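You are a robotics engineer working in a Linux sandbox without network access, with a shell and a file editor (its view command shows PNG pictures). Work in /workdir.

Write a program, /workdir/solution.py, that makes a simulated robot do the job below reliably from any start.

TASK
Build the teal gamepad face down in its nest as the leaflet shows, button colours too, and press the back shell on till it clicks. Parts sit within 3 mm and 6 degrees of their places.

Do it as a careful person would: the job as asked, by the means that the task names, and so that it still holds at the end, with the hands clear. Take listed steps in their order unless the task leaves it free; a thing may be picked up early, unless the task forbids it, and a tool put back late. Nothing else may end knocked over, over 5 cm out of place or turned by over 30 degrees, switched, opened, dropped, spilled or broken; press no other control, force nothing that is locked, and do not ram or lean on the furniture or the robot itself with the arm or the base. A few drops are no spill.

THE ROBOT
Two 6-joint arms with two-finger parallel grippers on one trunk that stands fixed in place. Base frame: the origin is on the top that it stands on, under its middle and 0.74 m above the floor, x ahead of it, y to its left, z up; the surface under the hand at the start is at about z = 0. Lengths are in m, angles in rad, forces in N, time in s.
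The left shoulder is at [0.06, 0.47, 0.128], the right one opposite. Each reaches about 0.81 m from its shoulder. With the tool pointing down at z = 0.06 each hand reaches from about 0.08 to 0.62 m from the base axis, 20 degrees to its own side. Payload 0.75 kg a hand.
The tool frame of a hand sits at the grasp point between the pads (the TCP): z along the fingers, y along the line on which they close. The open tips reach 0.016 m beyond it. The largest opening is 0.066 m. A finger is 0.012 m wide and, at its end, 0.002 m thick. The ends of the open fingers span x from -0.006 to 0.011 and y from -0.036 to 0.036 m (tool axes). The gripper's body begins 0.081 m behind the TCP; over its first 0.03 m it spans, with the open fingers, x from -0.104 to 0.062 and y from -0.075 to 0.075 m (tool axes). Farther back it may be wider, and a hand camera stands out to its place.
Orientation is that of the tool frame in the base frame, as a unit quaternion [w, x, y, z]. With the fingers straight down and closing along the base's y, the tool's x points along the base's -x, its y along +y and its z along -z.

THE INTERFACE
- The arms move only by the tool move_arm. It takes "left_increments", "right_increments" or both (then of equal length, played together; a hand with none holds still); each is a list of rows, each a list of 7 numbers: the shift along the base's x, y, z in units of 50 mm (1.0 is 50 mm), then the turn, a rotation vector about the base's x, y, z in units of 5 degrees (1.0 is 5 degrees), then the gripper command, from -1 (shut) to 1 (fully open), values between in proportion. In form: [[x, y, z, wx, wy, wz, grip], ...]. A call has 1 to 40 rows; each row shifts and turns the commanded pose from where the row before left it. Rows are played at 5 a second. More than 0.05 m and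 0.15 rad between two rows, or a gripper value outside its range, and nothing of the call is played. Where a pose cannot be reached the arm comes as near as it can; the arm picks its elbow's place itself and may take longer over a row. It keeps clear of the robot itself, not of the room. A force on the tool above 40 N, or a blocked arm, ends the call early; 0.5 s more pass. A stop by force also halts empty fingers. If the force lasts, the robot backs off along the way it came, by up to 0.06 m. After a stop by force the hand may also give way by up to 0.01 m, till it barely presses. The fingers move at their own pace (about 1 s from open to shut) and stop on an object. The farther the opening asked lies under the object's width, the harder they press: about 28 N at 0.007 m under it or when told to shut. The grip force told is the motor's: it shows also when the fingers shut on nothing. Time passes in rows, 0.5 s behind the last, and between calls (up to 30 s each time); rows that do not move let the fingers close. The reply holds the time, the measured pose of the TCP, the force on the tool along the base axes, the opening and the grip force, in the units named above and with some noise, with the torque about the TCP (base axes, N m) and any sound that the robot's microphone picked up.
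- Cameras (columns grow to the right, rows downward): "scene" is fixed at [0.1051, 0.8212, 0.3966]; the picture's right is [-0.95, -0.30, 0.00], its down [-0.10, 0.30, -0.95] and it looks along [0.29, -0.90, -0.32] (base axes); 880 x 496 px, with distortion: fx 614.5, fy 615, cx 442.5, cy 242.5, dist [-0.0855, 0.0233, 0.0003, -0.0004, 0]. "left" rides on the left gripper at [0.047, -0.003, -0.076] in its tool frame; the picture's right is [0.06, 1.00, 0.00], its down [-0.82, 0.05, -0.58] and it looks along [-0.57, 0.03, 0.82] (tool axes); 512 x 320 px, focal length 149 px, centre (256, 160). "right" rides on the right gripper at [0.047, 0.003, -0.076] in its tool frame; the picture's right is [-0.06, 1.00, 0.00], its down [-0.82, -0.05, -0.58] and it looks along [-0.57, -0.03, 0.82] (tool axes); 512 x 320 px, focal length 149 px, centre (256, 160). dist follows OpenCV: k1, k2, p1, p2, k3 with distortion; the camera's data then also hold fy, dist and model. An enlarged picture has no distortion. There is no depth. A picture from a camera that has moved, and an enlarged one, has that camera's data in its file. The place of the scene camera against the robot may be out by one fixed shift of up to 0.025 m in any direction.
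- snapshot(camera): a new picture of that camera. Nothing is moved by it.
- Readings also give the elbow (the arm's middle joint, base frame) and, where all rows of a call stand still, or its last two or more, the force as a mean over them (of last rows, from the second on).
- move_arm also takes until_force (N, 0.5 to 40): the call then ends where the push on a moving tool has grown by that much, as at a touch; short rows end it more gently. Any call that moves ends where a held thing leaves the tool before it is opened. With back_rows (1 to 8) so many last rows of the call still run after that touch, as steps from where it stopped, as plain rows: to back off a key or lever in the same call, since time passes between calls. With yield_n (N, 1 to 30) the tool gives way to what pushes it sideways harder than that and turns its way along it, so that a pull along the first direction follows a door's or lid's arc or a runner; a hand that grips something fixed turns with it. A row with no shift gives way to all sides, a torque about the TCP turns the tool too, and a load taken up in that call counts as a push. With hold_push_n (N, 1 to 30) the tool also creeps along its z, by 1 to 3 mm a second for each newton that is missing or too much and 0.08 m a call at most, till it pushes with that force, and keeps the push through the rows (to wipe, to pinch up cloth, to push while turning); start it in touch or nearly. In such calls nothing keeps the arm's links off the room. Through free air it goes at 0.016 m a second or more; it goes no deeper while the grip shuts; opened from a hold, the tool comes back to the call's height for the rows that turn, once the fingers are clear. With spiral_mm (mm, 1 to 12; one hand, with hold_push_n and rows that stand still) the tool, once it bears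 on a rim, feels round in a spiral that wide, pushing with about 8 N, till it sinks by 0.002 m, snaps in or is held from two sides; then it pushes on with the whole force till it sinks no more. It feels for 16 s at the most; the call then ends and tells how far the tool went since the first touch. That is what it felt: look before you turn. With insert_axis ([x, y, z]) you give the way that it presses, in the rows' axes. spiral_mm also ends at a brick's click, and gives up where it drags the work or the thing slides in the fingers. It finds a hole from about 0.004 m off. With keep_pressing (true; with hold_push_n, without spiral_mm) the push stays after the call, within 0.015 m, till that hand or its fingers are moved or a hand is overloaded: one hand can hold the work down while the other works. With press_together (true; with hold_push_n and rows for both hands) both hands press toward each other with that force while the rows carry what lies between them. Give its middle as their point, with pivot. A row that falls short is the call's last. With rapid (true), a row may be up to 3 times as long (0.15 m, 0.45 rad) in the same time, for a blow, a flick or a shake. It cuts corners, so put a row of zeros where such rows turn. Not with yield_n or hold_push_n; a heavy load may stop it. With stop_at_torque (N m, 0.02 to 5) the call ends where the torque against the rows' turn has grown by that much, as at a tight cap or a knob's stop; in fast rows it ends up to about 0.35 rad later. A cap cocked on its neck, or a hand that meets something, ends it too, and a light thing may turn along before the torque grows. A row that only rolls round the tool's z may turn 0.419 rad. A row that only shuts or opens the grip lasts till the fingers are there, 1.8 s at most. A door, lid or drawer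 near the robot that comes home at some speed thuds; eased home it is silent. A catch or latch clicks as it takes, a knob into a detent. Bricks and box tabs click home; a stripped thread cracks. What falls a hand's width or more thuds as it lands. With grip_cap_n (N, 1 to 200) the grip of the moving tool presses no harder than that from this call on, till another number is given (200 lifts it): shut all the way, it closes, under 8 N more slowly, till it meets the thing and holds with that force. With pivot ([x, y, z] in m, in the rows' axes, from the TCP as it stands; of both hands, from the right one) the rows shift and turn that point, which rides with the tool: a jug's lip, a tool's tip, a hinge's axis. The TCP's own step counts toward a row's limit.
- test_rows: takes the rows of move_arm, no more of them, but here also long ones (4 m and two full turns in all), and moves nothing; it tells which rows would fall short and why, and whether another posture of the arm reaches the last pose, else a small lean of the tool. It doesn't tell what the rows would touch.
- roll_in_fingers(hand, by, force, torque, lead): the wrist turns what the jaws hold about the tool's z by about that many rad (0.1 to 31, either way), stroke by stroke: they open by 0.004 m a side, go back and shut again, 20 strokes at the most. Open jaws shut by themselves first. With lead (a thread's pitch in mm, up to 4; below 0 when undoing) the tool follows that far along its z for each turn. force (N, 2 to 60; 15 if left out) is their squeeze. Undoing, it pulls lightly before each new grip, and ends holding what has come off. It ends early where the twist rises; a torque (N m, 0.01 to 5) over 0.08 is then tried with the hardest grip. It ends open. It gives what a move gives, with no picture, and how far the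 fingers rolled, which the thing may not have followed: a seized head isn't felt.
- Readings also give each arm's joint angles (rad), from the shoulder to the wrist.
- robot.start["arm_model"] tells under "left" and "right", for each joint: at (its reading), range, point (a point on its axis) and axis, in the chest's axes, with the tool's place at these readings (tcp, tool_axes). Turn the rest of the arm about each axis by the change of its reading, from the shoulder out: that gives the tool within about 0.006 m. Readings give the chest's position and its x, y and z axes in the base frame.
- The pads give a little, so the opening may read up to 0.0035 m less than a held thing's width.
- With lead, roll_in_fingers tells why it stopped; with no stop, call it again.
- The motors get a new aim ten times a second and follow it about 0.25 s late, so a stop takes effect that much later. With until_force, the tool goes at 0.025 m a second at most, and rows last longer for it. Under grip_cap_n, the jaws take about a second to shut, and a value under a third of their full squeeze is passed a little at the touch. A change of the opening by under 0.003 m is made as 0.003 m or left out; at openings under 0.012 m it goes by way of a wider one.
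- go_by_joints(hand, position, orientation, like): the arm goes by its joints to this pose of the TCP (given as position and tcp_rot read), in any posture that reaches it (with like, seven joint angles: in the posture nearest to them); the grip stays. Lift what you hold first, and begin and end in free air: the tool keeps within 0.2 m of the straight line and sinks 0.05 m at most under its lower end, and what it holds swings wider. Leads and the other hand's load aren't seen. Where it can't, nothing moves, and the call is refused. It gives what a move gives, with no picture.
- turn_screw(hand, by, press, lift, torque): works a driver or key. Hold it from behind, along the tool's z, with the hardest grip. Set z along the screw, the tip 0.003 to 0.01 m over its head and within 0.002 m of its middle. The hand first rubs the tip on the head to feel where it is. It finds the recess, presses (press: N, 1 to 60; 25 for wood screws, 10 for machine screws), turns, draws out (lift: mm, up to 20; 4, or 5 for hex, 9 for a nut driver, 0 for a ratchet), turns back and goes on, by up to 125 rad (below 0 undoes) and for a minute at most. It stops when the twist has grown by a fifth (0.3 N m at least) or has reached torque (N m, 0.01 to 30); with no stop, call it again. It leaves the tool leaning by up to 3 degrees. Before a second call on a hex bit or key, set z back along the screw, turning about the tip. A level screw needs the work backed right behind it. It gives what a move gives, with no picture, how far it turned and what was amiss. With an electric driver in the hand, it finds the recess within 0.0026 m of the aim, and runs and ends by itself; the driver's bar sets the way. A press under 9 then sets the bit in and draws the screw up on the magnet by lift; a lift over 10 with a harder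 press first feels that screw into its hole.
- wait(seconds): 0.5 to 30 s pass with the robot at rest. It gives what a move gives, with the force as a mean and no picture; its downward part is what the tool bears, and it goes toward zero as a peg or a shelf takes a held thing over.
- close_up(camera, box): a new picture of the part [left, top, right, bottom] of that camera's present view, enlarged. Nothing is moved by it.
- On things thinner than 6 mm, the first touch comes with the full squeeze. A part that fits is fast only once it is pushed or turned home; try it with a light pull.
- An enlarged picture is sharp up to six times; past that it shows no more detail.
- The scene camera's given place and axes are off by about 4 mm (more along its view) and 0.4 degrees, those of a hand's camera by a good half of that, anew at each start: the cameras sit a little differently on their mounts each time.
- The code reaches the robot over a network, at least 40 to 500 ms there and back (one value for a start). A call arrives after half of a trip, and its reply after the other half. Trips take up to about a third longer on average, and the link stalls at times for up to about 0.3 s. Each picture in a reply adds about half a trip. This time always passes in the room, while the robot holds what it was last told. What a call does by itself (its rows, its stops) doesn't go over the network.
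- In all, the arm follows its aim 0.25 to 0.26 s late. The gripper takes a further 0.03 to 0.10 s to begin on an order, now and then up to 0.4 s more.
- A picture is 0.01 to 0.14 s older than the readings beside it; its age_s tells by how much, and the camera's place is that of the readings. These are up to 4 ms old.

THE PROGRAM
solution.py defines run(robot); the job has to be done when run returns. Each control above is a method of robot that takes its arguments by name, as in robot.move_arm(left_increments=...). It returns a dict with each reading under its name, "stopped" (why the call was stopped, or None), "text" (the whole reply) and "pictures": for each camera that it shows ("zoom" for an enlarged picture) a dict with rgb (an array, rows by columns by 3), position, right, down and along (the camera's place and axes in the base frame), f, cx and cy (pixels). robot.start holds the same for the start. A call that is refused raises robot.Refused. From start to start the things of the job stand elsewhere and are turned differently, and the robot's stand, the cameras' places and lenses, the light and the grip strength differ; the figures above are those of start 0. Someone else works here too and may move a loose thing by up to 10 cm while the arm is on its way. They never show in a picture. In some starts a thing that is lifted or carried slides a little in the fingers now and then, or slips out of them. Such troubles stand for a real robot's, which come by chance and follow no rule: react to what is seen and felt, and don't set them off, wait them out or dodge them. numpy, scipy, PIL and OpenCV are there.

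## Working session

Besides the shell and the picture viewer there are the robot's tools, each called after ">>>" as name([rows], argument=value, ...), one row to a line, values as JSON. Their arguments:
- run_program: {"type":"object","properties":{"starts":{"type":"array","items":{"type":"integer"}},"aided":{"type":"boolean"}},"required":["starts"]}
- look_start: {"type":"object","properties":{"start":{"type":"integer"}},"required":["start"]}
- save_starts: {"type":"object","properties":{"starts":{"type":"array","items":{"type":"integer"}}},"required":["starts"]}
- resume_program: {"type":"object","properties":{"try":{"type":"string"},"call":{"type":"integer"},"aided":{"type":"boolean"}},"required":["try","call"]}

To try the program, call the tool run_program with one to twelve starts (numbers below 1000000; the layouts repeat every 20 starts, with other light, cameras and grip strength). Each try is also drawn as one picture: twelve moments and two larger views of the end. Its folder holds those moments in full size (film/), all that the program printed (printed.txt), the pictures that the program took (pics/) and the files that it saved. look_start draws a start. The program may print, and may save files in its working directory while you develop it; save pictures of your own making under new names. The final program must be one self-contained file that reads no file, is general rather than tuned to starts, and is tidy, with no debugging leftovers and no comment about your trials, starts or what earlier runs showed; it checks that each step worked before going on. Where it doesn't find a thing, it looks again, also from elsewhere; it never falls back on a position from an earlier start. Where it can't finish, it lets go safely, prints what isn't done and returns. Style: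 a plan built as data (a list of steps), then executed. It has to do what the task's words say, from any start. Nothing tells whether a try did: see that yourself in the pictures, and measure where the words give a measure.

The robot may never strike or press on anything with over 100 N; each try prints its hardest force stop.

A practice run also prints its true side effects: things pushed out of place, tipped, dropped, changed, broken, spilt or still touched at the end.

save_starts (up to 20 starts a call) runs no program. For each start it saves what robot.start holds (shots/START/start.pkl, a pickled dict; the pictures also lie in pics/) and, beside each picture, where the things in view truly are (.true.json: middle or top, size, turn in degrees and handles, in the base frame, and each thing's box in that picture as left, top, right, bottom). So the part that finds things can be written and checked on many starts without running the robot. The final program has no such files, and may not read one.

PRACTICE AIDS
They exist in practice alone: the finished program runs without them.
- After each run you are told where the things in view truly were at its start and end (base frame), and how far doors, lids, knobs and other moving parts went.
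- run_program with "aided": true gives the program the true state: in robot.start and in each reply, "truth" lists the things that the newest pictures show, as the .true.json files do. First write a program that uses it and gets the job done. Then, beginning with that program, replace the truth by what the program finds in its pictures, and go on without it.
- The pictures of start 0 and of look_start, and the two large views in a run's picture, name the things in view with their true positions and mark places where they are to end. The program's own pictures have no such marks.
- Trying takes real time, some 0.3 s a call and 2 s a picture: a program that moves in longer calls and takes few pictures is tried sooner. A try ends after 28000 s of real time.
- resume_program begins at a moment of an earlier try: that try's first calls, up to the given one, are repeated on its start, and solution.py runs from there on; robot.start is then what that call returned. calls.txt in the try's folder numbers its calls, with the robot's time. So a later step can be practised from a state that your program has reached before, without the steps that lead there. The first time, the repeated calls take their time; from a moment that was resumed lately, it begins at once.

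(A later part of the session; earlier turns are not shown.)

```bash
cd /workdir; cat src/p4_arms.py src/p6_bench.py
```

```text
# --------------------------------------------------------------------------------- arms

JOINTS = [0, 1, 3, 4, 5, 6]         # the arm's six among the seven that are read
TIP = pose_of((4, 0, 15))           # the hand's frame in the tool's
DOWN = turned(Y, 180)
WIDEST = 66.0
LEAST_ELBOW = 0.52                  # rad; a straighter arm is hard to steer
MOST_WAIST = 1.29                   # rad; farther round, the arm would meet the robot's body
MOST_OUTBOARD = 45.0                # mm by which the elbow may stand out beside its shoulder, where a wall may be
FRICTION = np.array([2.4, 19, 6.5, 1.5, 3, 1.5]) / 1000     # rad by which a moving joint trails its aim
DROOP = np.array([0, 20, 8, 0, -2, 0]) / 1000               # rad by which a joint left to itself sags
SAG = 10.0                          # mm by which the hand may pass under its path in a quick move
TOUCH, FIRM_TOUCH, HARDEST_PRESS = 7.5, 10.5, 33.0          # N, as read


def hand_pose(place, azimuth, lean):
    """Fingers down, turned about the vertical and leaning about their closing line (degrees)."""
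    return pose_of(place) @ turned(Z, azimuth) @ DOWN @ turned(Y, lean)


class Chain:
    """Kinematics of a six-joint arm whose last three axes meet; takes stacks as well."""

    def __init__(self, model, chest):
        self.at, self.limits = (np.array(model[key])[JOINTS] for key in ("at", "range"))
        self.points = np.array(model["point"])[JOINTS] * 1000 + chest
        self.axes = unit(np.array(model["axis"])[JOINTS])
        self.rest = pose_from_axes(model["tool_axes"], np.array(model["tcp"]) * 1000 + chest) @ TIP
        self.shoulder = self.points[1]

    def turn(self, joint, by):
        return pose_of(turn=np.asarray(by)[..., None] * self.axes[joint])[..., :3, :3]

    def forward(self, angles):
        pose = self.rest
        for k in reversed(range(6)):
            spin = pose_of(self.points[k], (angles[..., k] - self.at[k])[..., None] * self.axes[k])
            pose = spin @ pose_of(-self.points[k]) @ pose
        return pose

    def inverse(self, pose):
        """Joint angles with the elbow up; a pose out of reach gets a straight elbow."""
        axes, motion = self.axes, pose @ inv(self.rest)
        elbow, wrist = self.points[[2, 4]]
        upper, fore = elbow - self.shoulder, wrist - elbow
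        target = motion[..., :3, :3] @ wrist + motion[..., :3, 3] - self.shoulder

        def hinge(joint, first, second, cosine):
            now = angle_about(axes[joint], first, second)
            return np.sign(now) * np.arccos(np.clip(cosine, -1, 1)) - now

        waist = angle_about(axes[0], upper + fore, target)
        cosine = ((target ** 2).sum(-1) - upper @ upper - fore @ fore) / (2 * norm(upper) * norm(fore))
        bend = hinge(2, upper, fore, cosine)
        in_plane = (self.turn(0, -waist) @ target[..., None])[..., 0]
        lift = angle_about(axes[1], upper + self.turn(2, bend) @ fore, in_plane)
        rest = self.turn(2, -bend) @ self.turn(1, -lift) @ self.turn(0, -waist) @ motion[..., :3, :3]
        pitch = hinge(4, axes[3], axes[5], rest @ axes[5] @ axes[3])
        roll = angle_about(axes[3], self.turn(4, pitch) @ axes[5], rest @ axes[5])
        spin = angle_about(axes[5], axes[4], self.turn(4, -pitch) @ self.turn(3, -roll) @ rest @ axes[4])
        angles = np.stack([waist, lift, bend, roll, pitch, spin], -1) + self.at
        return (angles + np.pi) % (2 * np.pi) - np.pi

    def outboard(self, angles):
        """How far the elbow stands out beside the shoulder."""
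        upper = self.turn(1, angles[..., 1] - self.at[1]) @ (self.points[2] - self.shoulder)
        return (self.turn(0, angles[..., 0] - self.at[0])[..., 1, :] * upper).sum(-1) * np.sign(self.shoulder[1])

    def allows(self, angles):
        inside = ((angles > self.limits[:, 0] + 0.1) & (angles < self.limits[:, 1] - 0.1)).all(-1)
        inside &= (angles[..., 0] < MOST_WAIST) & (angles[..., 2] > LEAST_ELBOW) & (angles[..., 4] > 0.35)
        return inside & (self.outboard(angles) < MOST_OUTBOARD)


def camera_pose(picture):
    return pose_from_axes([picture[key] for key in ("right", "down", "along")], np.array(picture["position"]) * 1000)


class Arm:
    """One arm with its gripper and camera. Poses are true poses of the hand's frame."""

    def __init__(self, robot, side):
        self.robot, self.side = robot, side
        start = robot.start
        self.chain = Chain(start["arm_model"][side], np.array(start["chest position"]) * 1000)
        self.sign = np.sign(self.chain.shoulder[1])
        self.offsets = np.zeros(6)                  # true joint angles less the read ones
        self.way = np.zeros(6)                      # the sense in which each joint moved last
        self.grip = WIDEST
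        self.load = None                            # the transfer that is under way
        self.clicked = False                        # whether a click has been heard
        self.read(start)
        self.aim = self.angles - DROOP
        self.picture = start["pictures"][side]
        self.told_mounts = [inv(self.chain.forward(self.angles)) @ camera_pose(self.picture)]
        self.mount = self.told_mounts[0]
        self.balance = np.ones(3)

    def read(self, reply):
        self.reply = reply
        tool = self.chain.forward(np.array(reply[f"{self.side}_joint angles"])[JOINTS]) @ inv(TIP)
        tool[:3, 3] = np.array(reply[f"{self.side}_position"]) * 1000
        self.angles = self.solve(tool @ TIP)
        self.opening = reply[f"{self.side}_gripper_width"] * 1000
        self.push = reply[f"{self.side}_wrist_force"][2]
        self.clicked |= any(sound in str(reply.get("heard")) for sound in ("snap", "click"))

    def solve(self, poses):
        """Joint angles for the poses, with the rounding in the arm's model taken out."""
        first = self.chain.inverse(poses)
        return 2 * first - self.chain.inverse(self.chain.forward(first))

    @property
    def pose(self):
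        return self.chain.forward(self.angles + self.offsets)

    def reaches(self, poses):
        return self.chain.allows(self.chain.inverse(poses) - self.offsets)

    def within_reach(self, poses):
        """The poses, each shifted as far as the elbow and the waist need."""
        poses = np.array(poses)
        for _ in range(60):
            angles = self.chain.inverse(poses) - self.offsets
            far, behind = angles[..., 2:3] < LEAST_ELBOW - 0.04, angles[..., :1] > MOST_WAIST + 0.02
            cramped = self.chain.outboard(angles)[..., None] > MOST_OUTBOARD + 5
            if not (far | behind | cramped).any():
                break
            inward = unit((self.chain.shoulder - poses[..., :3, 3]) * (X + Y))
            poses[..., :3, 3] += 3 * (far * inward + (behind | cramped) * X)
        return poses

    def play(self, aims, rests=1):
        """Send the motors' aims through these joint angles, and stay at the last for some rows."""
        tools = self.chain.forward(np.array([self.aim, *aims])) @ inv(TIP)
        grip = float(np.clip(2 * self.grip / WIDEST - 1, -1, 1))
        rows = []
        for before, after in zip(tools, tools[1:]):
            step = gap(after, before)
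            count = int(max(norm(step[:3]) / 48, norm(step[3:]) / 0.145)) + 1
            rows += [(np.r_[step[:3] / 50, np.degrees(step[3:]) / 5] / count).tolist() + [grip]] * count
        rows += [[0.0] * 6 + [grip]] * rests
        for first in range(0, len(rows), 40):
            self.read(self.robot.move_arm(**{f"{self.side}_increments": rows[first:first + 40]}))
            if self.reply["stopped"]:
                self.aim, self.way = self.angles - DROOP, np.zeros(6)
                raise Trouble(f"the {self.side} arm was {self.reply['stopped'].split(';')[0]}")
        self.aim = aims[-1] if len(aims) else self.aim

    def follow(self, path):
        """Move through the poses, leading each joint by its friction."""
        aims, aim, last = [], self.aim, self.angles
        for angles in self.solve(np.array(path)) - self.offsets:
            step = np.where(abs(angles - last) > 0.0004, angles - last, 0)
            way = np.where(step != 0, np.sign(step), self.way)
            slack = FRICTION * (way - self.way)
            if not aims and abs(slack).max() > 0.015:
                aims += [aim + slack / 2, aim + slack]
            aim, last, self.way = aim + step + slack, last + step, way
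            aims.append(aim)
        self.play(aims)

    def line(self, start, goal, pace):
        """Poses on a straight way, about `pace` apart; the wrist turns within its limits."""
        ends = self.chain.inverse(np.array([start, goal]))
        turn = max(abs(ends[1] - ends[0])[3:].max(), norm(gap(goal, start)[3:]))
        count = int(max(norm(goal[:3, 3] - start[:3, 3]), 280 * turn) / pace) + 1
        share = np.linspace(0, 1, count + 1)[1:, None]
        poses = self.chain.forward(ends[0] + share * (ends[1] - ends[0]))
        poses[:, :3, 3] = start[:3, 3] + share * (goal[:3, 3] - start[:3, 3])
        return self.within_reach(poses)

    def slide_to(self, goal, pace=8):
        self.follow(self.line(self.pose, goal, pace))

    def descend(self, goal, entry=0.0):
        """Sink onto a pose, or until something bears the hand; gives the height that is left.

        Down to `entry` above the pose the steps get ever shorter, and each makes up for the last
        one's error; below, the hand goes straight down and lets itself be guided. The joints keep
        their sense of motion throughout, so their friction does little harm.
        """
        lead, lag, level = self.aim - self.angles, 0, entry + 1.5 * (entry > 0)
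        for _ in range(30):
            error = gap(self.pose, goal)
            height, aside = error[2], max(norm(error[:2]), np.degrees(norm(error[3:])) / 2)
            if height < 0.7 or lag > (4 if self.push > TOUCH else 14) or self.push > FIRM_TOUCH:
                break
            free = height - level
            if free > 0.7:
                wanted = level + (0 if free < 2.6 else min(free - 1.5, (0.75 if aside > 2.5 else 0.45) * free))
                kept = 0.35 * error * [1, 1, 0, 1, 1, 1] * (aside < 1)
                self.slide_to(raised(moved(goal, kept), wanted), 5)
            elif aside > 0.9 and height > entry and self.push < TOUCH:
                wanted = height - 0.8
                self.slide_to(raised(goal, wanted), 5)
            else:
                wanted = height - np.clip(height + 0.3, 1.5, 3)
                self.slide_to(raised(self.pose, wanted - height), 5)
            left = gap(self.pose, goal)[2]
            if height - left > 0.5 * (height - wanted) and self.push < TOUCH:
                lead, lag = self.aim - self.angles, 0
            else:
                lag += left - wanted
        height = gap(self.pose, goal)[2]
        if lag > 2 or self.push > TOUCH:
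            self.play([self.angles + lead])
        return height

    def press(self):
        """From a touch, press straight down ever harder until it clicks, and ease off again."""
        start, lead = self.pose, self.aim - self.angles
        for _ in range(25):
            home = self.clicked
            if self.push > HARDEST_PRESS or gap(start, self.pose)[2] > 10:
                break
            self.slide_to(raised(self.pose, -4 if self.push < 25 else -2.5), 5)
            if home:
                break
        self.play(np.linspace(self.aim, self.angles + lead, 7)[1:])

    def rise(self, height):
        goal = raised(self.pose, height)
        for _ in range(4):
            self.slide_to(raised(self.pose, gap(goal, self.pose)[2]), 6)
            if gap(goal, self.pose)[2] < 0.35 * height:
                break

        """Open or shut the fingers and wait until they stand still."""
        self.grip = opening
        for _ in range(4):
            before = self.opening
            self.play([], rests=2)
            if abs(self.opening - before) < 0.5 or abs(self.opening - opening) < 0.7:
                break

    def holds(self, width):
        return -4.5 < self.opening - width < 2.5

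    def preview(self, hand, picture=None):
        """The view from a pose of the hand; without a picture it tells only what would show where."""
        fingers = [(fingers_model(round(self.opening)).solids, hand)]
        return View(picture or self.picture, hand @ self.mount, self.balance, fingers)

    def look(self, points):
        """A new view, enlarged around the points."""
        whole = self.preview(self.pose)
        pixels = np.clip(whole.project(points), 0, whole.size)
        low, high = pixels.min(0), pixels.max(0)
        half = np.clip(((high - low) / whole.size).max(), 1 / 6, 1) * whole.size / 2
        middle = np.clip((low + high) / 2, half, whole.size - half)
        box = np.r_[middle - half, middle + half].tolist()
        picture = self.robot.close_up(camera=self.side, box=box)["pictures"]["zoom"]
        self.told_mounts.append(inv(self.chain.forward(self.angles)) @ camera_pose(picture))
        told = np.median(self.told_mounts, 0)
        self.angles = self.solve(camera_pose(picture) @ inv(pose_from_axes(told[:3, :3].T, told[:3, 3])))
        return self.preview(self.pose, picture)


# -------------------------------------------------------------------------------- bench

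SURE, DOUBTFUL = 0.7, 0.5       # scores of a fit


class Bench:
    """What is known of the things on the bench, and how to find them in a view."""

    def __init__(self):
        self.shell_model, self.leaflet_model = front_shell_model(), leaflet_model()
        self.shell_fittings, self.board_fittings, self.stand = shell_fittings(), board_fittings(), leaflet_stand()
        self.pole = [prism(circle(60, corners=12), 0, 600)]
        self.shell = None           # the pose of the front shell and its work board
        self.leaflet = None
        self.parts = gamepad_parts()

    def things(self, without=None):
        """(solids, pose) of everything whose place is known."""
        things = [(self.pole, np.eye(4)), (self.shell_model.solids + self.shell_fittings + self.board_fittings, self.shell)]
        if self.leaflet is not None:
            things.append((self.stand, self.leaflet))
        return things + [self.body_of(part) for part in self.parts.values() if part is not without and part.pose is not None]

    def body_of(self, part):
        return part.model.solids, self.shell @ part.seat if part.seated else part.pose

    def nest(self):
        """The fixed things that stand high enough to hide a part."""
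        tall = [solid for solid in self.board_fittings if solid.points[:, 2].max() > FLOOR]
        return [(self.shell_model.solids + self.shell_fittings + tall, self.shell)]

    def terrain(self, without=None, layer=0):
        """The heights of the things; a layer stands for what may lie about unseen."""
        if self.shell is None:
            return Terrain([(self.pole + [prism(rectangle(400, 600, (400, 0)), 0, 90)], np.eye(4))])
        things = self.things(without)
        if self.leaflet is None:
            things.append(([Solid(np.vstack([grid((135, 400), (-350, 350)), grid((235, 400), (-350, 350), 270)]))], self.shell))
        return Terrain(things, layer)

    def ground(self, point):
        """The height of the flat top under a point."""
        tops = [solid for solid in self.board_fittings + self.shell_model.solids if solid.points[:, 2].max() <= FLOOR]
        spans = [solid.span(apply(inv(self.shell), point * (X + Y)), Z) for solid in tops]
        return max([0] + [leave for enter, leave in spans if enter < leave])

    def spot_shell(self, view):
        """The best fit of the front shell anywhere in a view."""
        def guesses_at(pixel):
            return [(0, resting(self.shell_model, lying(0, range(0, 360, 6)), view.point_at(pixel, FLOOR) - 3 * Z))]

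        return (detect(self.shell_model, view, guesses_at, (20, 20, 20), 5) or [Fit(np.eye(4))])[0]

    def closed(self):
        """Whether the back shell lies on the front shell and hides it."""
        lid = self.parts["back shell"].pose
        return lid is not None and norm(gap(lid, self.shell)[:2]) < 60

    def shell_view(self, view, load=()):
        """The view with all that may hide the front shell's edges."""
        seated = [self.body_of(part) for part in self.parts.values() if part.seated]
        return view.among([(self.shell_fittings, self.shell), *seated, *load])

    def part_view(self, view, part):
        """The view with all that may hide this part."""
        others = [other for other in self.parts.values() if other.pose is not None and other is not part]
        return view.among(self.nest() + [self.body_of(other) for other in others if other.seated or other.model.radius > 50])

    def spot_leaflet(self, view):
        """The best fit of the leaflet in a view, standing behind the work board and facing it."""
        upright = self.shell @ LEAFLET_LEAN
        spot = apply(upright, self.leaflet_model.spot)

        def guesses_at(pixel):
            place = view.point_at(pixel, spot[2])
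            return [(0, [pose_of(place - spot) @ upright])] if apply(inv(self.shell), place)[0] > 150 else []

        return (detect(self.leaflet_model, view, guesses_at, (15, 15, 3), (0.7, 1, 4)) or [Fit(np.eye(4))])[0]

    def read_colours(self, view):
        """Which colour the leaflet shows at each button hole; None if that can't be made out."""
        shifts = grid(np.arange(-12, 13), np.arange(-12, 13))
        seen = {}
        for colour in BUTTON_COLOURS:
            likeness = view.likeness(self.parts[f"{colour} button"].model)
            likeness = cv2.GaussianBlur(likeness, (0, 0), 1.5 * view.scale_at(apply(self.leaflet, DIAMOND)))
            for hole, spot in DIAMOND_SPOTS.items():
                pixels = view.project(apply(self.leaflet, DIAMOND + shifts + (*spot, 0)))
                seen[hole, colour] = view.sample(pixels[None], image=likeness)[0]
        ranked = sorted((np.min([seen[pair] for pair in zip(DIAMOND_SPOTS, order)], axis=0).max(), order)
                        for order in permutations(BUTTON_COLOURS))
        (second, _), (best, order) = ranked[-2:]
        return dict(zip(DIAMOND_SPOTS, order)) if best > 0.2 and best > second + 0.5 else None

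    def spot(self, part, view):
        """Fits of a part's model in a view, the best first."""
        model = part.model
        taken = [self.body_of(other) for other in self.parts.values() if other.seated and other.model is model]
        taken += [(self.stand, self.leaflet)] if self.leaflet is not None else []

        def grounds(pixel, height):
            """The heights on which the part might stand, if its coloured middle is that much above them."""
            for top in {self.ground(view.point_at(pixel, height + top)) for top in (BOARD_TOP, PEDESTAL_TOP, FLOOR)}:
                if abs(self.ground(view.point_at(pixel, height + top)) - top) < 7:
                    yield top
            seat = apply(self.shell @ part.seat, model.points[:, 2].min() * Z)
            for top in seat[2] + np.array([0, 0.5, 1]) * part.entry:
                if norm((view.point_at(pixel, height + top) - seat)[:2]) < 8 + model.radius / 2:
                    yield top

        def guesses_at(pixel):
            place = view.point_at(pixel, BOARD_TOP + model.spot[2] - model.points[:, 2].min())
            if place[0] < 50 or abs(apply(inv(self.shell), place)[1]) > 420 or view.blocked(place[None], taken)[0]:
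                return
            for handicap, turns in part.rests:
                poses = resting(model, turns, np.zeros(3))
                spots = poses[:, :3, :3] @ model.spot + poses[:, :3, 3]
                height = spots[:, 2].mean()
                for top in grounds(pixel, height):
                    yield handicap, pose_of((view.point_at(pixel, height + top) - spots) * (X + Y) + top * Z) @ poses

        view = self.part_view(view, part)
        return detect(model, view, guesses_at, (8, 8, max(3, model.radius / 8)))

    def kinds(self):
        """One loose part of each model."""
        return {part.model: part for part in self.parts.values() if not part.seated}.values()

    def identify(self, part, view):
        """The part's fit about where it is thought to be; it scores nothing if a rival fits there better."""
        def best_near(candidate, place, reach):
            fits = [fit for fit in self.spot(candidate, view) if norm(apply(fit.pose, candidate.model.middle) - place) < reach]
            return (fits or [Fit(part.pose)])[0]

        model = part.model
        fit = best_near(part, apply(part.pose, model.middle), 15 + model.radius)
        rivals = [other for other in self.kinds() if other.model is not model and other.model.radius + model.radius < 36]
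        if any(best_near(rival, apply(fit.pose, model.middle), 12).score > fit.score + 0.02 for rival in rivals):
            return Fit(part.pose)
        pose = settled(model, fit, self.part_view(view, part)).pose
        return replace(fit, pose=spun_like(pose, part.pose) if part.lifted else view.right_way_round(model, pose))

    def note(self, part, fit):
        """Take a fit as the place of the part or its twin, unless something was seen better."""
        middle = apply(fit.pose, part.model.middle)

        def covers(other):
            return norm(apply(other.pose, other.model.middle) - middle) < 0.6 * min(other.model.radius, 30)

        loose = [other for other in self.parts.values() if not other.seated]
        there = [other for other in loose if other.pose is not None and covers(other)]
        twins = [other for other in loose if other.model is part.model]
        owner = min(twins, key=lambda twin: (twin not in there, twin.score))
        if all(fit.score > other.score for other in there + [owner]):
            for other in there:
                other.lose(middle)
            owner.pose, owner.score = fit.pose, fit.score

    def scan(self, view):
        """Note every loose part that the view shows."""
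        for part in self.kinds():
            for fit in self.spot(part, view):
                if fit.score > DOUBTFUL:
                    self.note(part, fit)

    def sort_twins(self):
        """Of two like parts, let the one that lies farther left be the one for the left seat."""
        for part, twin in permutations(self.parts.values(), 2):
            if twin.model is part.model and part.pose is not None and twin.pose is not None:
                if (twin.pose[1, 3] - part.pose[1, 3]) * (part.seat[1, 3] - twin.seat[1, 3]) > 0:
                    (part.pose, part.score), (twin.pose, twin.score) = (twin.pose, twin.score), (part.pose, part.score)
```

```bash
cd /workdir; cat src/p5_planning.py
```

```text
# ----------------------------------------------------------------------------- planning

@lru_cache(None)
def hand_points(opening):
    """Points on the fingers, and on the underside of the rest of the hand."""
    backs = (0, 1, 2, 3.5, 5, 7, 9, 12, 15, 19, 24, 30, 37, 45)
    rings = np.concatenate([finger_points(opening, side, backs) for side in (1, -1)])
    fingers = [rings + share * (np.roll(rings, 1, 1) - rings) for share in np.arange(6) / 6]
    across = np.linspace(-1, 1, 11) * (opening / 2 + 28)
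    body = [grid(np.linspace(-23, 24, 5), across, -50), grid(np.linspace(-29, 30, 6), across, -62),
            grid(np.linspace(-30, 30, 6), np.linspace(-78, 78, 14), -94),
            grid(np.linspace(-122, -35, 8), np.linspace(-45, 45, 8), -110),
            grid(np.linspace(30, 60, 4), np.linspace(-16, 16, 4), -86),
            np.c_[circle(55, corners=12), np.full(12, -200)]]
    return np.reshape(fingers, (-1, 3)), np.vstack(body)


class Terrain:
    """The height of everything on the bench, on a 1 mm grid, also widened by each margin."""
    CORNER, SHAPE, WIDEST_MARGIN = np.array([-80, -620]), (880, 1240), 12

    def __init__(self, things, layer=0):
        heights = np.full(self.SHAPE, layer, np.float32)
        for solids, pose in things:
            back = inv(pose)
            for solid in solids:
                cells = self.cells(apply(pose, solid.points))
                rows, columns = np.mgrid[tuple(map(slice, cells.min(0), cells.max(0) + 1))]
                above = np.stack([rows + self.CORNER[0], columns + self.CORNER[1], 0 * rows + 1000], -1)
                enter, leave = solid.span(apply(back, above), -back[:3, 2])
                heights[rows, columns] = np.maximum(heights[rows, columns], np.where(enter < leave, 1000 - enter, 0))
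        self.maps = [heights]
        for margin in range(self.WIDEST_MARGIN):
            shape = cv2.MORPH_CROSS if margin % 2 else cv2.MORPH_RECT
            self.maps.append(cv2.dilate(self.maps[-1], cv2.getStructuringElement(shape, (3, 3))))

    def cells(self, points):
        return np.clip(np.round(points[..., :2] - self.CORNER), 0, np.array(self.SHAPE) - 1).astype(int)

    def height(self, points, margin=0):
        cells = self.cells(points)
        return self.maps[margin][cells[..., 0], cells[..., 1]]

    def room(self, poses, points, headroom):
        """For each pose, the margin by which its points clear everything; -1 if they don't."""
        placed = points @ poses[..., :3, :3].swapaxes(-1, -2) + poses[..., None, :3, 3]
        cells = self.cells(placed)
        flat = cells[..., 0] * self.SHAPE[1] + cells[..., 1]
        return sum((placed[..., 2] > heights.take(flat) + min(margin, headroom) * 0.5).all(-1)
                   for margin, heights in enumerate(self.maps)) - 1

    def clearance(self, hands, opening):
        fingers, body = hand_points(round(opening))
        return np.minimum(self.room(hands, fingers, 1), 2 * self.room(hands, body, 12) - 12)


def free_room(arm, hands, terrain):
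    """For each pose, the margin by which the hand and its load stay clear."""
    opening = max(arm.grip, arm.opening)
    points = [hand_points(round(opening))[0], hand_points(round(arm.opening))[0]]
    if arm.load:
        points.append(apply(arm.load.held, arm.load.part.model.surface))
    return np.minimum(terrain.clearance(hands, opening), terrain.room(hands, np.vstack(points), 12))


def choose_route(arm, goal, terrain):
    """Poses between which straight ways take the hand up, across and down to the goal.

    Where the trunk is in the way, the crossing is made farther ahead.
    """
    start, options = arm.pose, []
    for ahead, height in product((0, 70), (0, 55, 65, 80, 100, 130, 165, 200)):
        first, last = (raised(end, max(0, height - end[2, 3])) for end in (start, goal))
        tops = arm.within_reach(pose_of(np.outer((0, ahead, ahead, 0), X)) @ [first, first, last, last])
        crossing = np.concatenate([arm.line(*ends, 6) for ends in zip(tops, tops[1:])])
        rooms = free_room(arm, raised(crossing, -SAG), terrain)
        options.append((rooms, tops))
        if rooms.min() >= 10:
            break
    rooms, tops = max(options, key=lambda option: option[0].min() + option[0].mean() / 20)
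    if rooms.min() < min(2, rooms[0], rooms[-1]):
        raise Trouble(f"no free way for the {arm.side} hand")
    stops = [start]
    for stop in (*tops, goal):
        if norm(gap(stop, stops[-1]) * [1, 1, 1, 99, 99, 99]) > 1:
            stops.append(stop)
    return stops


def choose_viewpoint(arm, point, distance, slant, bearing, terrain):
    """A pose from which the camera sees the point from this far, and its cost.

    The line of sight should be `slant` degrees off the vertical and, if given, run along `bearing`.
    """
    azimuth, lean, aside = (a.ravel() for a in np.meshgrid(np.arange(-180, 180, 15), np.arange(-50, 31, 5), (6, 13, 20)))
    hands = hand_pose((0, 0, 0), azimuth, lean)
    sights = -(hands @ turned(Y, -aside))[:, :3, 2]
    hands[:, :3, 3] = point + distance * sights - hands[:, :3, :3] @ arm.mount[:3, 3]
    angles = arm.chain.inverse(hands) - arm.offsets
    if bearing is None:
        astray = abs(aside - lean - slant)
    else:
        astray = np.degrees(np.arccos(np.clip(sights @ (turned(Z, bearing) @ turned(Y, -slant))[:3, 2], -1, 1)))
    cost = astray / 12 + abs(aside - 13) / 20 + abs(lean) / 60
    cost += (abs(angles - arm.angles) * [1, 1, 0.5, 0.4, 0.4, 0.4]).sum(1)
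    line = point + sights[:, None] * np.arange(16, 90, 4)[:, None]
    cost += 3 * (line[..., 2] < terrain.height(line, 4)).any(1)
    usable = np.flatnonzero(arm.chain.allows(angles) & (hands[:, 2, 3] > 52))
    usable = usable[terrain.clearance(hands[usable], WIDEST) >= 10]
    if not len(usable):
        return None, np.inf
    best = usable[cost[usable].argmin()]
    return hands[best], cost[best]


def fit_arms(arms, sightings, shell):
    """Find each arm's joint offsets from views of the front shell; gives the shell's pose.

    A sighting is an arm, its read joint angles and the shell's pose as its camera saw it.
    """
    floor = pose_of(FLOOR * Z)
    spreads = np.r_[0.25, 0.25, 0.5, np.radians([0.25, 0.25, 0.1])]
    expected = np.r_[300, 300, 0.2, np.tile([0.02] * 6 + [0.004] * 3, len(arms))]

    def unpack(values):
        own = values[3:].reshape(-1, 9)
        return (moved(shell, np.r_[values[:2], 0, 0, 0, values[2]]),
                {arm: (mine[:6], pose_of(turn=mine[6:]) @ arm.mount) for arm, mine in zip(arms, own)})

    def misses(values):
        place, settings = unpack(values)
        seen = [arm.chain.forward(angles + settings[arm][0]) @ settings[arm][1] @ pose for arm, angles, pose in sightings]
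        return np.concatenate([gap(pose @ floor, place @ floor) / spreads for pose in seen] + [values / expected])

    place, settings = unpack(least_squares(misses, 0 * expected, x_scale=expected, loss="soft_l1", f_scale=3).x)
    for arm in arms:
        arm.offsets, arm.mount = settings[arm]
    return place


@dataclass
class Grip:
    """A way to take a part: across `width`, with the fingertips `depth` past `place` in the part's frame.

    Without a depth, the lower corner of the fingertips comes level with `place`.
    """
    width: float
    place: tuple
    leans: tuple                # against the part's own axis: from, at best, to
    azimuths: tuple = None      # None for a round part
    depth: float = None
    handicap: float = 0.0


@dataclass(eq=False)
class Part:
    name: str
    model: Model
    grips: list
    rests: list                 # (handicap, turns) in which it may be found lying
    ways: int                   # in how many ways round it fits its seat
    entry: float                # how far above its seat it first meets the shell
    release: float = 0.0        # how far above its seat it is let go
    seat: np.ndarray = None     # in the front shell's frame
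    stand: np.ndarray = None    # where it can be set down, if it doesn't stand on a flat top
    lifted: Model = None        # its looks in the hand, if they differ
    pose: np.ndarray = None     # None while it isn't known, or in a hand
    score: float = 0.0          # how well it was seen there
    last_place: np.ndarray = None
    seated: bool = False
    stopovers: int = 0          # how often it has been set down to be taken anew

    def lose(self, place):
        self.pose, self.score, self.last_place = None, 0.0, place

    def seats(self, shell):
        return shell @ self.seat @ turned(Z, np.arange(self.ways) * 360 / self.ways)


def lying(tilt, headings=(0,), spins=(0,)):
    return np.array([turned(Z, heading) @ turned(Y, tilt) @ turned(Z, spin) for heading in headings for spin in spins])


def gamepad_parts():
    """The loose parts by name; the buttons get their seats from the leaflet."""
    def every(step, end=360):
        return range(0, end, step)

    def across(widths, place, lean):
        return [Grip(width, place, (-lean, 0, lean), azimuths) for width, azimuths in zip(widths, ((90, 270), (0, 180)))]

    button_grips = [Grip(14, (0, 0, 11), (-120, -5, 120), depth=2.5), Grip(14, (0, 0, 10), (-20, 0, 20), handicap=4),
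                    Grip(10.6, (0, 0, 4), (120, 180, 240), depth=2)]
    button_rests = [(0, lying(0)), (0.03, lying(79, every(15))), (0.05, lying(180))]
    parts = [Part(f"{colour} button", button_model(colour), button_grips, button_rests, 24, STEM_LENGTH, 5)
             for colour in BUTTON_COLOURS]
    cross_grips = [Grip(30, (0, 0, 11), (-45, -15, -15), depth=2.5), Grip(30, (0, 0, 10), (-20, -15, -10), handicap=4)]
    parts.append(Part("cross", cross_model(False), cross_grips, [(0, lying(0))], 4, STEM_LENGTH, 3.5,
                      pose_of((*CROSS_HOLE, FLOOR - STEM_LENGTH)), lifted=cross_model(True)))
    pad, motor = pad_model(), motor_model()
    motor_rests = [(0, lying(0, every(15)))] + [(0.03, lying(90, [heading], every(45))) for heading in every(30)]
    for side, centre, cup in zip(("left", "right"), (CLUSTER, CROSS_HOLE), CUPS):
        parts.append(Part(f"{side} pad", pad, [Grip(35, (0, 0, 0.3), (-35, 5, 35))],
                          [(0, lying(0))], 24, 4.5, 0.5, pose_of((*centre, FLOOR + 4))))
        parts.append(Part(f"{side} motor", motor, [Grip(22, (0, 0, 12), (-120, 5, 120), depth=2.5)],
                          motor_rests, 1, 6, 0.5, pose_of((*cup, FLOOR))))
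    parts.append(Part("main board", main_board_model(), across((34.6, 54.6), (-4, 0, 2.3), 60),
                      [(tilt / 4000, lying(tilt, every(8))) for tilt in (0, 42, 53, 66, 80)], 1, 7.5, 0,
                      pose_of((-6, 0, PCB_SEAT)), pose_of((80, -185, STAND_TOP))))
    parts.append(Part("battery", battery_model(), across((30, 50), (0, 0, 4.6), 45),
                      [(0, lying(0, every(6, 180)))], 1, 4, 0, pose_of((-10, 0, PCB_SEAT + PCB_THICK))))
    parts.append(Part("back shell", back_shell_model(), across((58.3,), (-5, 0, 1.5), 40),
                      [(0, lying(0, every(6)))], 1, TAB_TOP - LID_SEAT, 0, pose_of(LID_SEAT * Z)))
    return {part.name: part for part in parts}


def level(pose):
    """The pose on the bench's top that has the same place and heading."""
    return pose_of(pose[:3, 3] * (X + Y)) @ turned(Z, heading_of(pose[:3, 0]))


def resting(model, poses, places):
    """The poses, shifted so that the model's middle is over each place and its lowest point level with it."""
    poses = np.array(np.broadcast_arrays(poses, pose_of(places))[0])
    turns = poses[..., :3, :3]
    poses[..., :3, 3] = places - (turns @ model.middle) * (X + Y)
    poses[..., 2, 3] -= (turns[..., 2, :] @ model.points.T).min(-1)
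    return poses


@dataclass
class Hold:
    """A planned grasp of a part by an arm."""
    arm: Arm
    grasp: np.ndarray           # the hand in the part's frame
    width: float
    opening: float              # of the fingers, while they come down around the part
    cost: float = 0.0


@dataclass
class Transfer:
    """One carry of a part, to its seat or to a stopover on the bench."""
    part: Part
    hold: Hold = None
    target: np.ndarray = None   # where the part is let go
    cost: float = np.inf
    final: bool = False
    held: np.ndarray = None     # the part in the hand's frame, as last measured


def clears_bench(hands):
    """Whether the gripper's body stays off a flat top; it bulges more on the side away from its camera."""
    return (hands[..., 2, 2] < -0.54) & (hands[..., 2, 0] < 0.65)


def strain(arm, hands):
    """How awkward poses of the hand are for the arm; infinite where it cannot work."""
    angles = arm.chain.inverse(hands) - arm.offsets
    lean = 180 - tilt_of(hands)
    cost = (lean / 32) ** 2 + 20 * hands[..., 2, 1] ** 2 + 5 * np.maximum(0, 0.95 - angles[..., 2]) + abs(angles[..., 5]) / 4
    return np.where(arm.chain.allows(angles) & arm.reaches(raised(hands, 30)) & clears_bench(hands), cost, np.inf)


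def tightness(clearance):
    return np.where(clearance < 0, np.inf, 5 / (1 + np.maximum(clearance, 0)) ** 1.3)


def grasps_of(grip, pose, step=1):
    """The hand's poses in the frame of a part that lies in this pose, and their costs."""
    least, best, most = grip.leans
    azimuths = grip.azimuths or heading_of(pose[2, :3]) * (tilt_of(pose) > 20) + np.arange(0, 360, 15 * step)
    azimuth, lean = (a.ravel() for a in np.meshgrid(azimuths, np.arange(least, most + 1, 5 * step)))
    grasps = hand_pose(grip.place, azimuth, lean)
    if grip.depth is None:
        grasps[:, 2, 3] += 4.6 * abs(grasps[:, 2, 0])
    else:
        grasps = grasps @ pose_of(grip.depth * Z)
    return grasps, grip.handicap + np.minimum(((lean - best) / 28) ** 2, 4)


def holds_on(part, arm, terrain):
    """The ways in which this arm can take the part where it lies."""
    holds = []
    for grip in part.grips:
        grasps, costs = grasps_of(grip, part.pose)
        costs = costs + strain(arm, part.pose @ grasps)
        grasps, costs = grasps[costs < 20], costs[costs < 20]
        if len(grasps):
            openings = np.minimum(grip.width + np.array([12, 8, 5]), WIDEST)
            extra = np.array([tightness(terrain.clearance(part.pose @ grasps, opening)) + 0.5 * k
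                              for k, opening in enumerate(openings)])
            holds += [Hold(arm, grasp, grip.width, openings[k], cost)
                      for cost, grasp, k in zip(costs + extra.min(0), grasps, extra.argmin(0)) if cost < np.inf]
    return holds


def best_transfer(part, holds, targets_for, terrain):
    """The cheapest pair of a hold and a target; `targets_for` gives a grasp's targets and their costs."""
    best = Transfer(part)
    for hold in sorted(holds, key=lambda hold: hold.cost):
        targets, costs = targets_for(hold.grasp)
        if hold.cost + np.min(costs, initial=np.inf) >= best.cost:
            continue
        hands = targets @ hold.grasp
        costs = hold.cost + costs + strain(hold.arm, hands)
        order = [k for k in np.argsort(costs)[:30] if costs[k] < best.cost]
        if order:
            costs = costs[order] + tightness(terrain.clearance(hands[order], min(hold.width + 5, WIDEST)))
            if costs.min() < best.cost:
                best = Transfer(part, hold, targets[order[costs.argmin()]], costs.min())
    return best


def seating_cost(part, grasp):
    """A part is set in less surely by a hand that leans far, or whose camera can't see how a small part leans."""
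    blind = np.clip(grasp[..., 2, 0] * 12, 0, 3) * (part.model.radius < 20)
    return (np.maximum(0, 180 - tilt_of(grasp) - 20) / 8) ** 2 + blind


def onward_costs(part, arms, starts, seats, terrain):
    """What it would cost to take the part from each start to its seat, or else to stand it up elsewhere."""
    costs = np.full(len(starts), 30.0)
    for arm, grip in product(arms, part.grips if len(starts) else []):
        grasps, own = grasps_of(grip, starts[0], 1 if grip.azimuths else 2)
        usable = clears_bench(grasps) & clears_bench(starts[0] @ grasps)
        grasps, own = grasps[usable], own[usable]
        if len(grasps):
            hands = seats[::max(1, len(seats) // 12), None] @ grasps
            at_seat = np.minimum(strain(arm, hands) + seating_cost(part, grasps), 12)
            at_seat[at_seat < 12] += tightness(terrain.clearance(hands[at_seat < 12], min(grip.width + 5, WIDEST)))
            own = own + np.minimum(at_seat.min(0), 12)
            good = np.argsort(own)[:48]
            totals = strain(arm, starts[:, None] @ grasps[good]) + own[good]
            best = good[totals.argmin(1)]
            costs = np.minimum(costs, totals.min(1) + tightness(terrain.clearance(starts @ grasps[best], min(grip.width + 8, WIDEST))))
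    return costs


def stopovers(part, arms, bench, terrain):
    """For best_transfer: the ways to set a part down where either arm can take it anew."""
    places = grid(range(150, 460, 15), range(-300, 301, 15))
    far = np.max([np.linalg.norm(places - arm.chain.shoulder, axis=1) for arm in arms], axis=0)
    places = places[np.argsort(far + 3 * np.maximum(0, 200 - places[:, 0]))]

    def spread(pose, step):
        """Poses, turned as this one is but for their heading, in which the part has a flat top to itself."""
        poses = resting(part.model, turned(Z, np.arange(0, 360, step)) @ pose, np.zeros(3))
        outlines = (part.model.footing @ poses[:, :3, :3].swapaxes(1, 2) + poses[:, None, :3, 3]) + places[:, None, None]
        grounds = terrain.height(outlines).min(-1)
        free = (terrain.height(outlines, 12).max(-1) < grounds + 0.5) & (grounds < BOARD_TOP + 1)
        chosen = np.isin(np.arange(len(places)), np.flatnonzero(free.any(1))[:42:3])
        return (pose_of(places[:, None] + grounds[..., None] * Z) @ poses)[free & chosen[:, None]]

    groups = [spread(bench.shell, 15) if part.stand is None else bench.shell @ part.stand @ turned(Z, [0, 180])]
    if part.pose is not None and tilt_of(part.pose) > 30:
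        groups.append(spread(part.pose, 30))
    seats = raised(part.seats(bench.shell), part.release)
    costs = np.concatenate([onward_costs(part, arms, group, seats, terrain) + extra for group, extra in zip(groups, (0, 12))])

    def targets_for(grasp):
        """Besides those, the part can go under an upright hand, or on its side if it is upside down."""
        turns = [DOWN @ inv(grasp)] if grasp[2, 2] < 0.5 else turned(grasp[:3, 1], [90, -90])
        anyhow = np.concatenate([spread(turn, 45) for turn in turns])
        return np.concatenate([*groups, anyhow]), np.r_[costs, np.full(len(anyhow), 41.0)]

    return targets_for


def plan_transfer(part, holds, arms, bench):
    """The part's next carry: straight to its seat, unless a stopover is much cheaper."""
    terrain, reluctance = bench.terrain(without=part), 2.5 + 4 * part.stopovers
    seats = raised(part.seats(bench.shell), part.release)
    best = best_transfer(part, holds, lambda grasp: (seats, seating_cost(part, grasp)), terrain)
    best.final = True
    if best.cost > reluctance + 2:
        relay = best_transfer(part, holds, stopovers(part, arms, bench, terrain), terrain)
        best = relay if relay.cost + reluctance < best.cost else best
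    if best.hold is None:
        raise Trouble(f"neither hand can take the {part.name} on from where it is")
    return best


def plan_set_down(load, arms, bench):
    """Where to let go of a part as it is held now, from as little height as can be."""
    terrain = bench.terrain()
    hold = replace(load.hold, grasp=inv(load.held))
    targets, costs = stopovers(load.part, arms, bench, terrain)(hold.grasp)
    for drop in (0, 3, 8, 20):
        relay = best_transfer(load.part, [hold], lambda grasp: (raised(targets, drop), costs), terrain)
        if relay.hold is not None:
            return relay.target
    raise Trouble(f"there is no room to set the {load.part.name} down")
```

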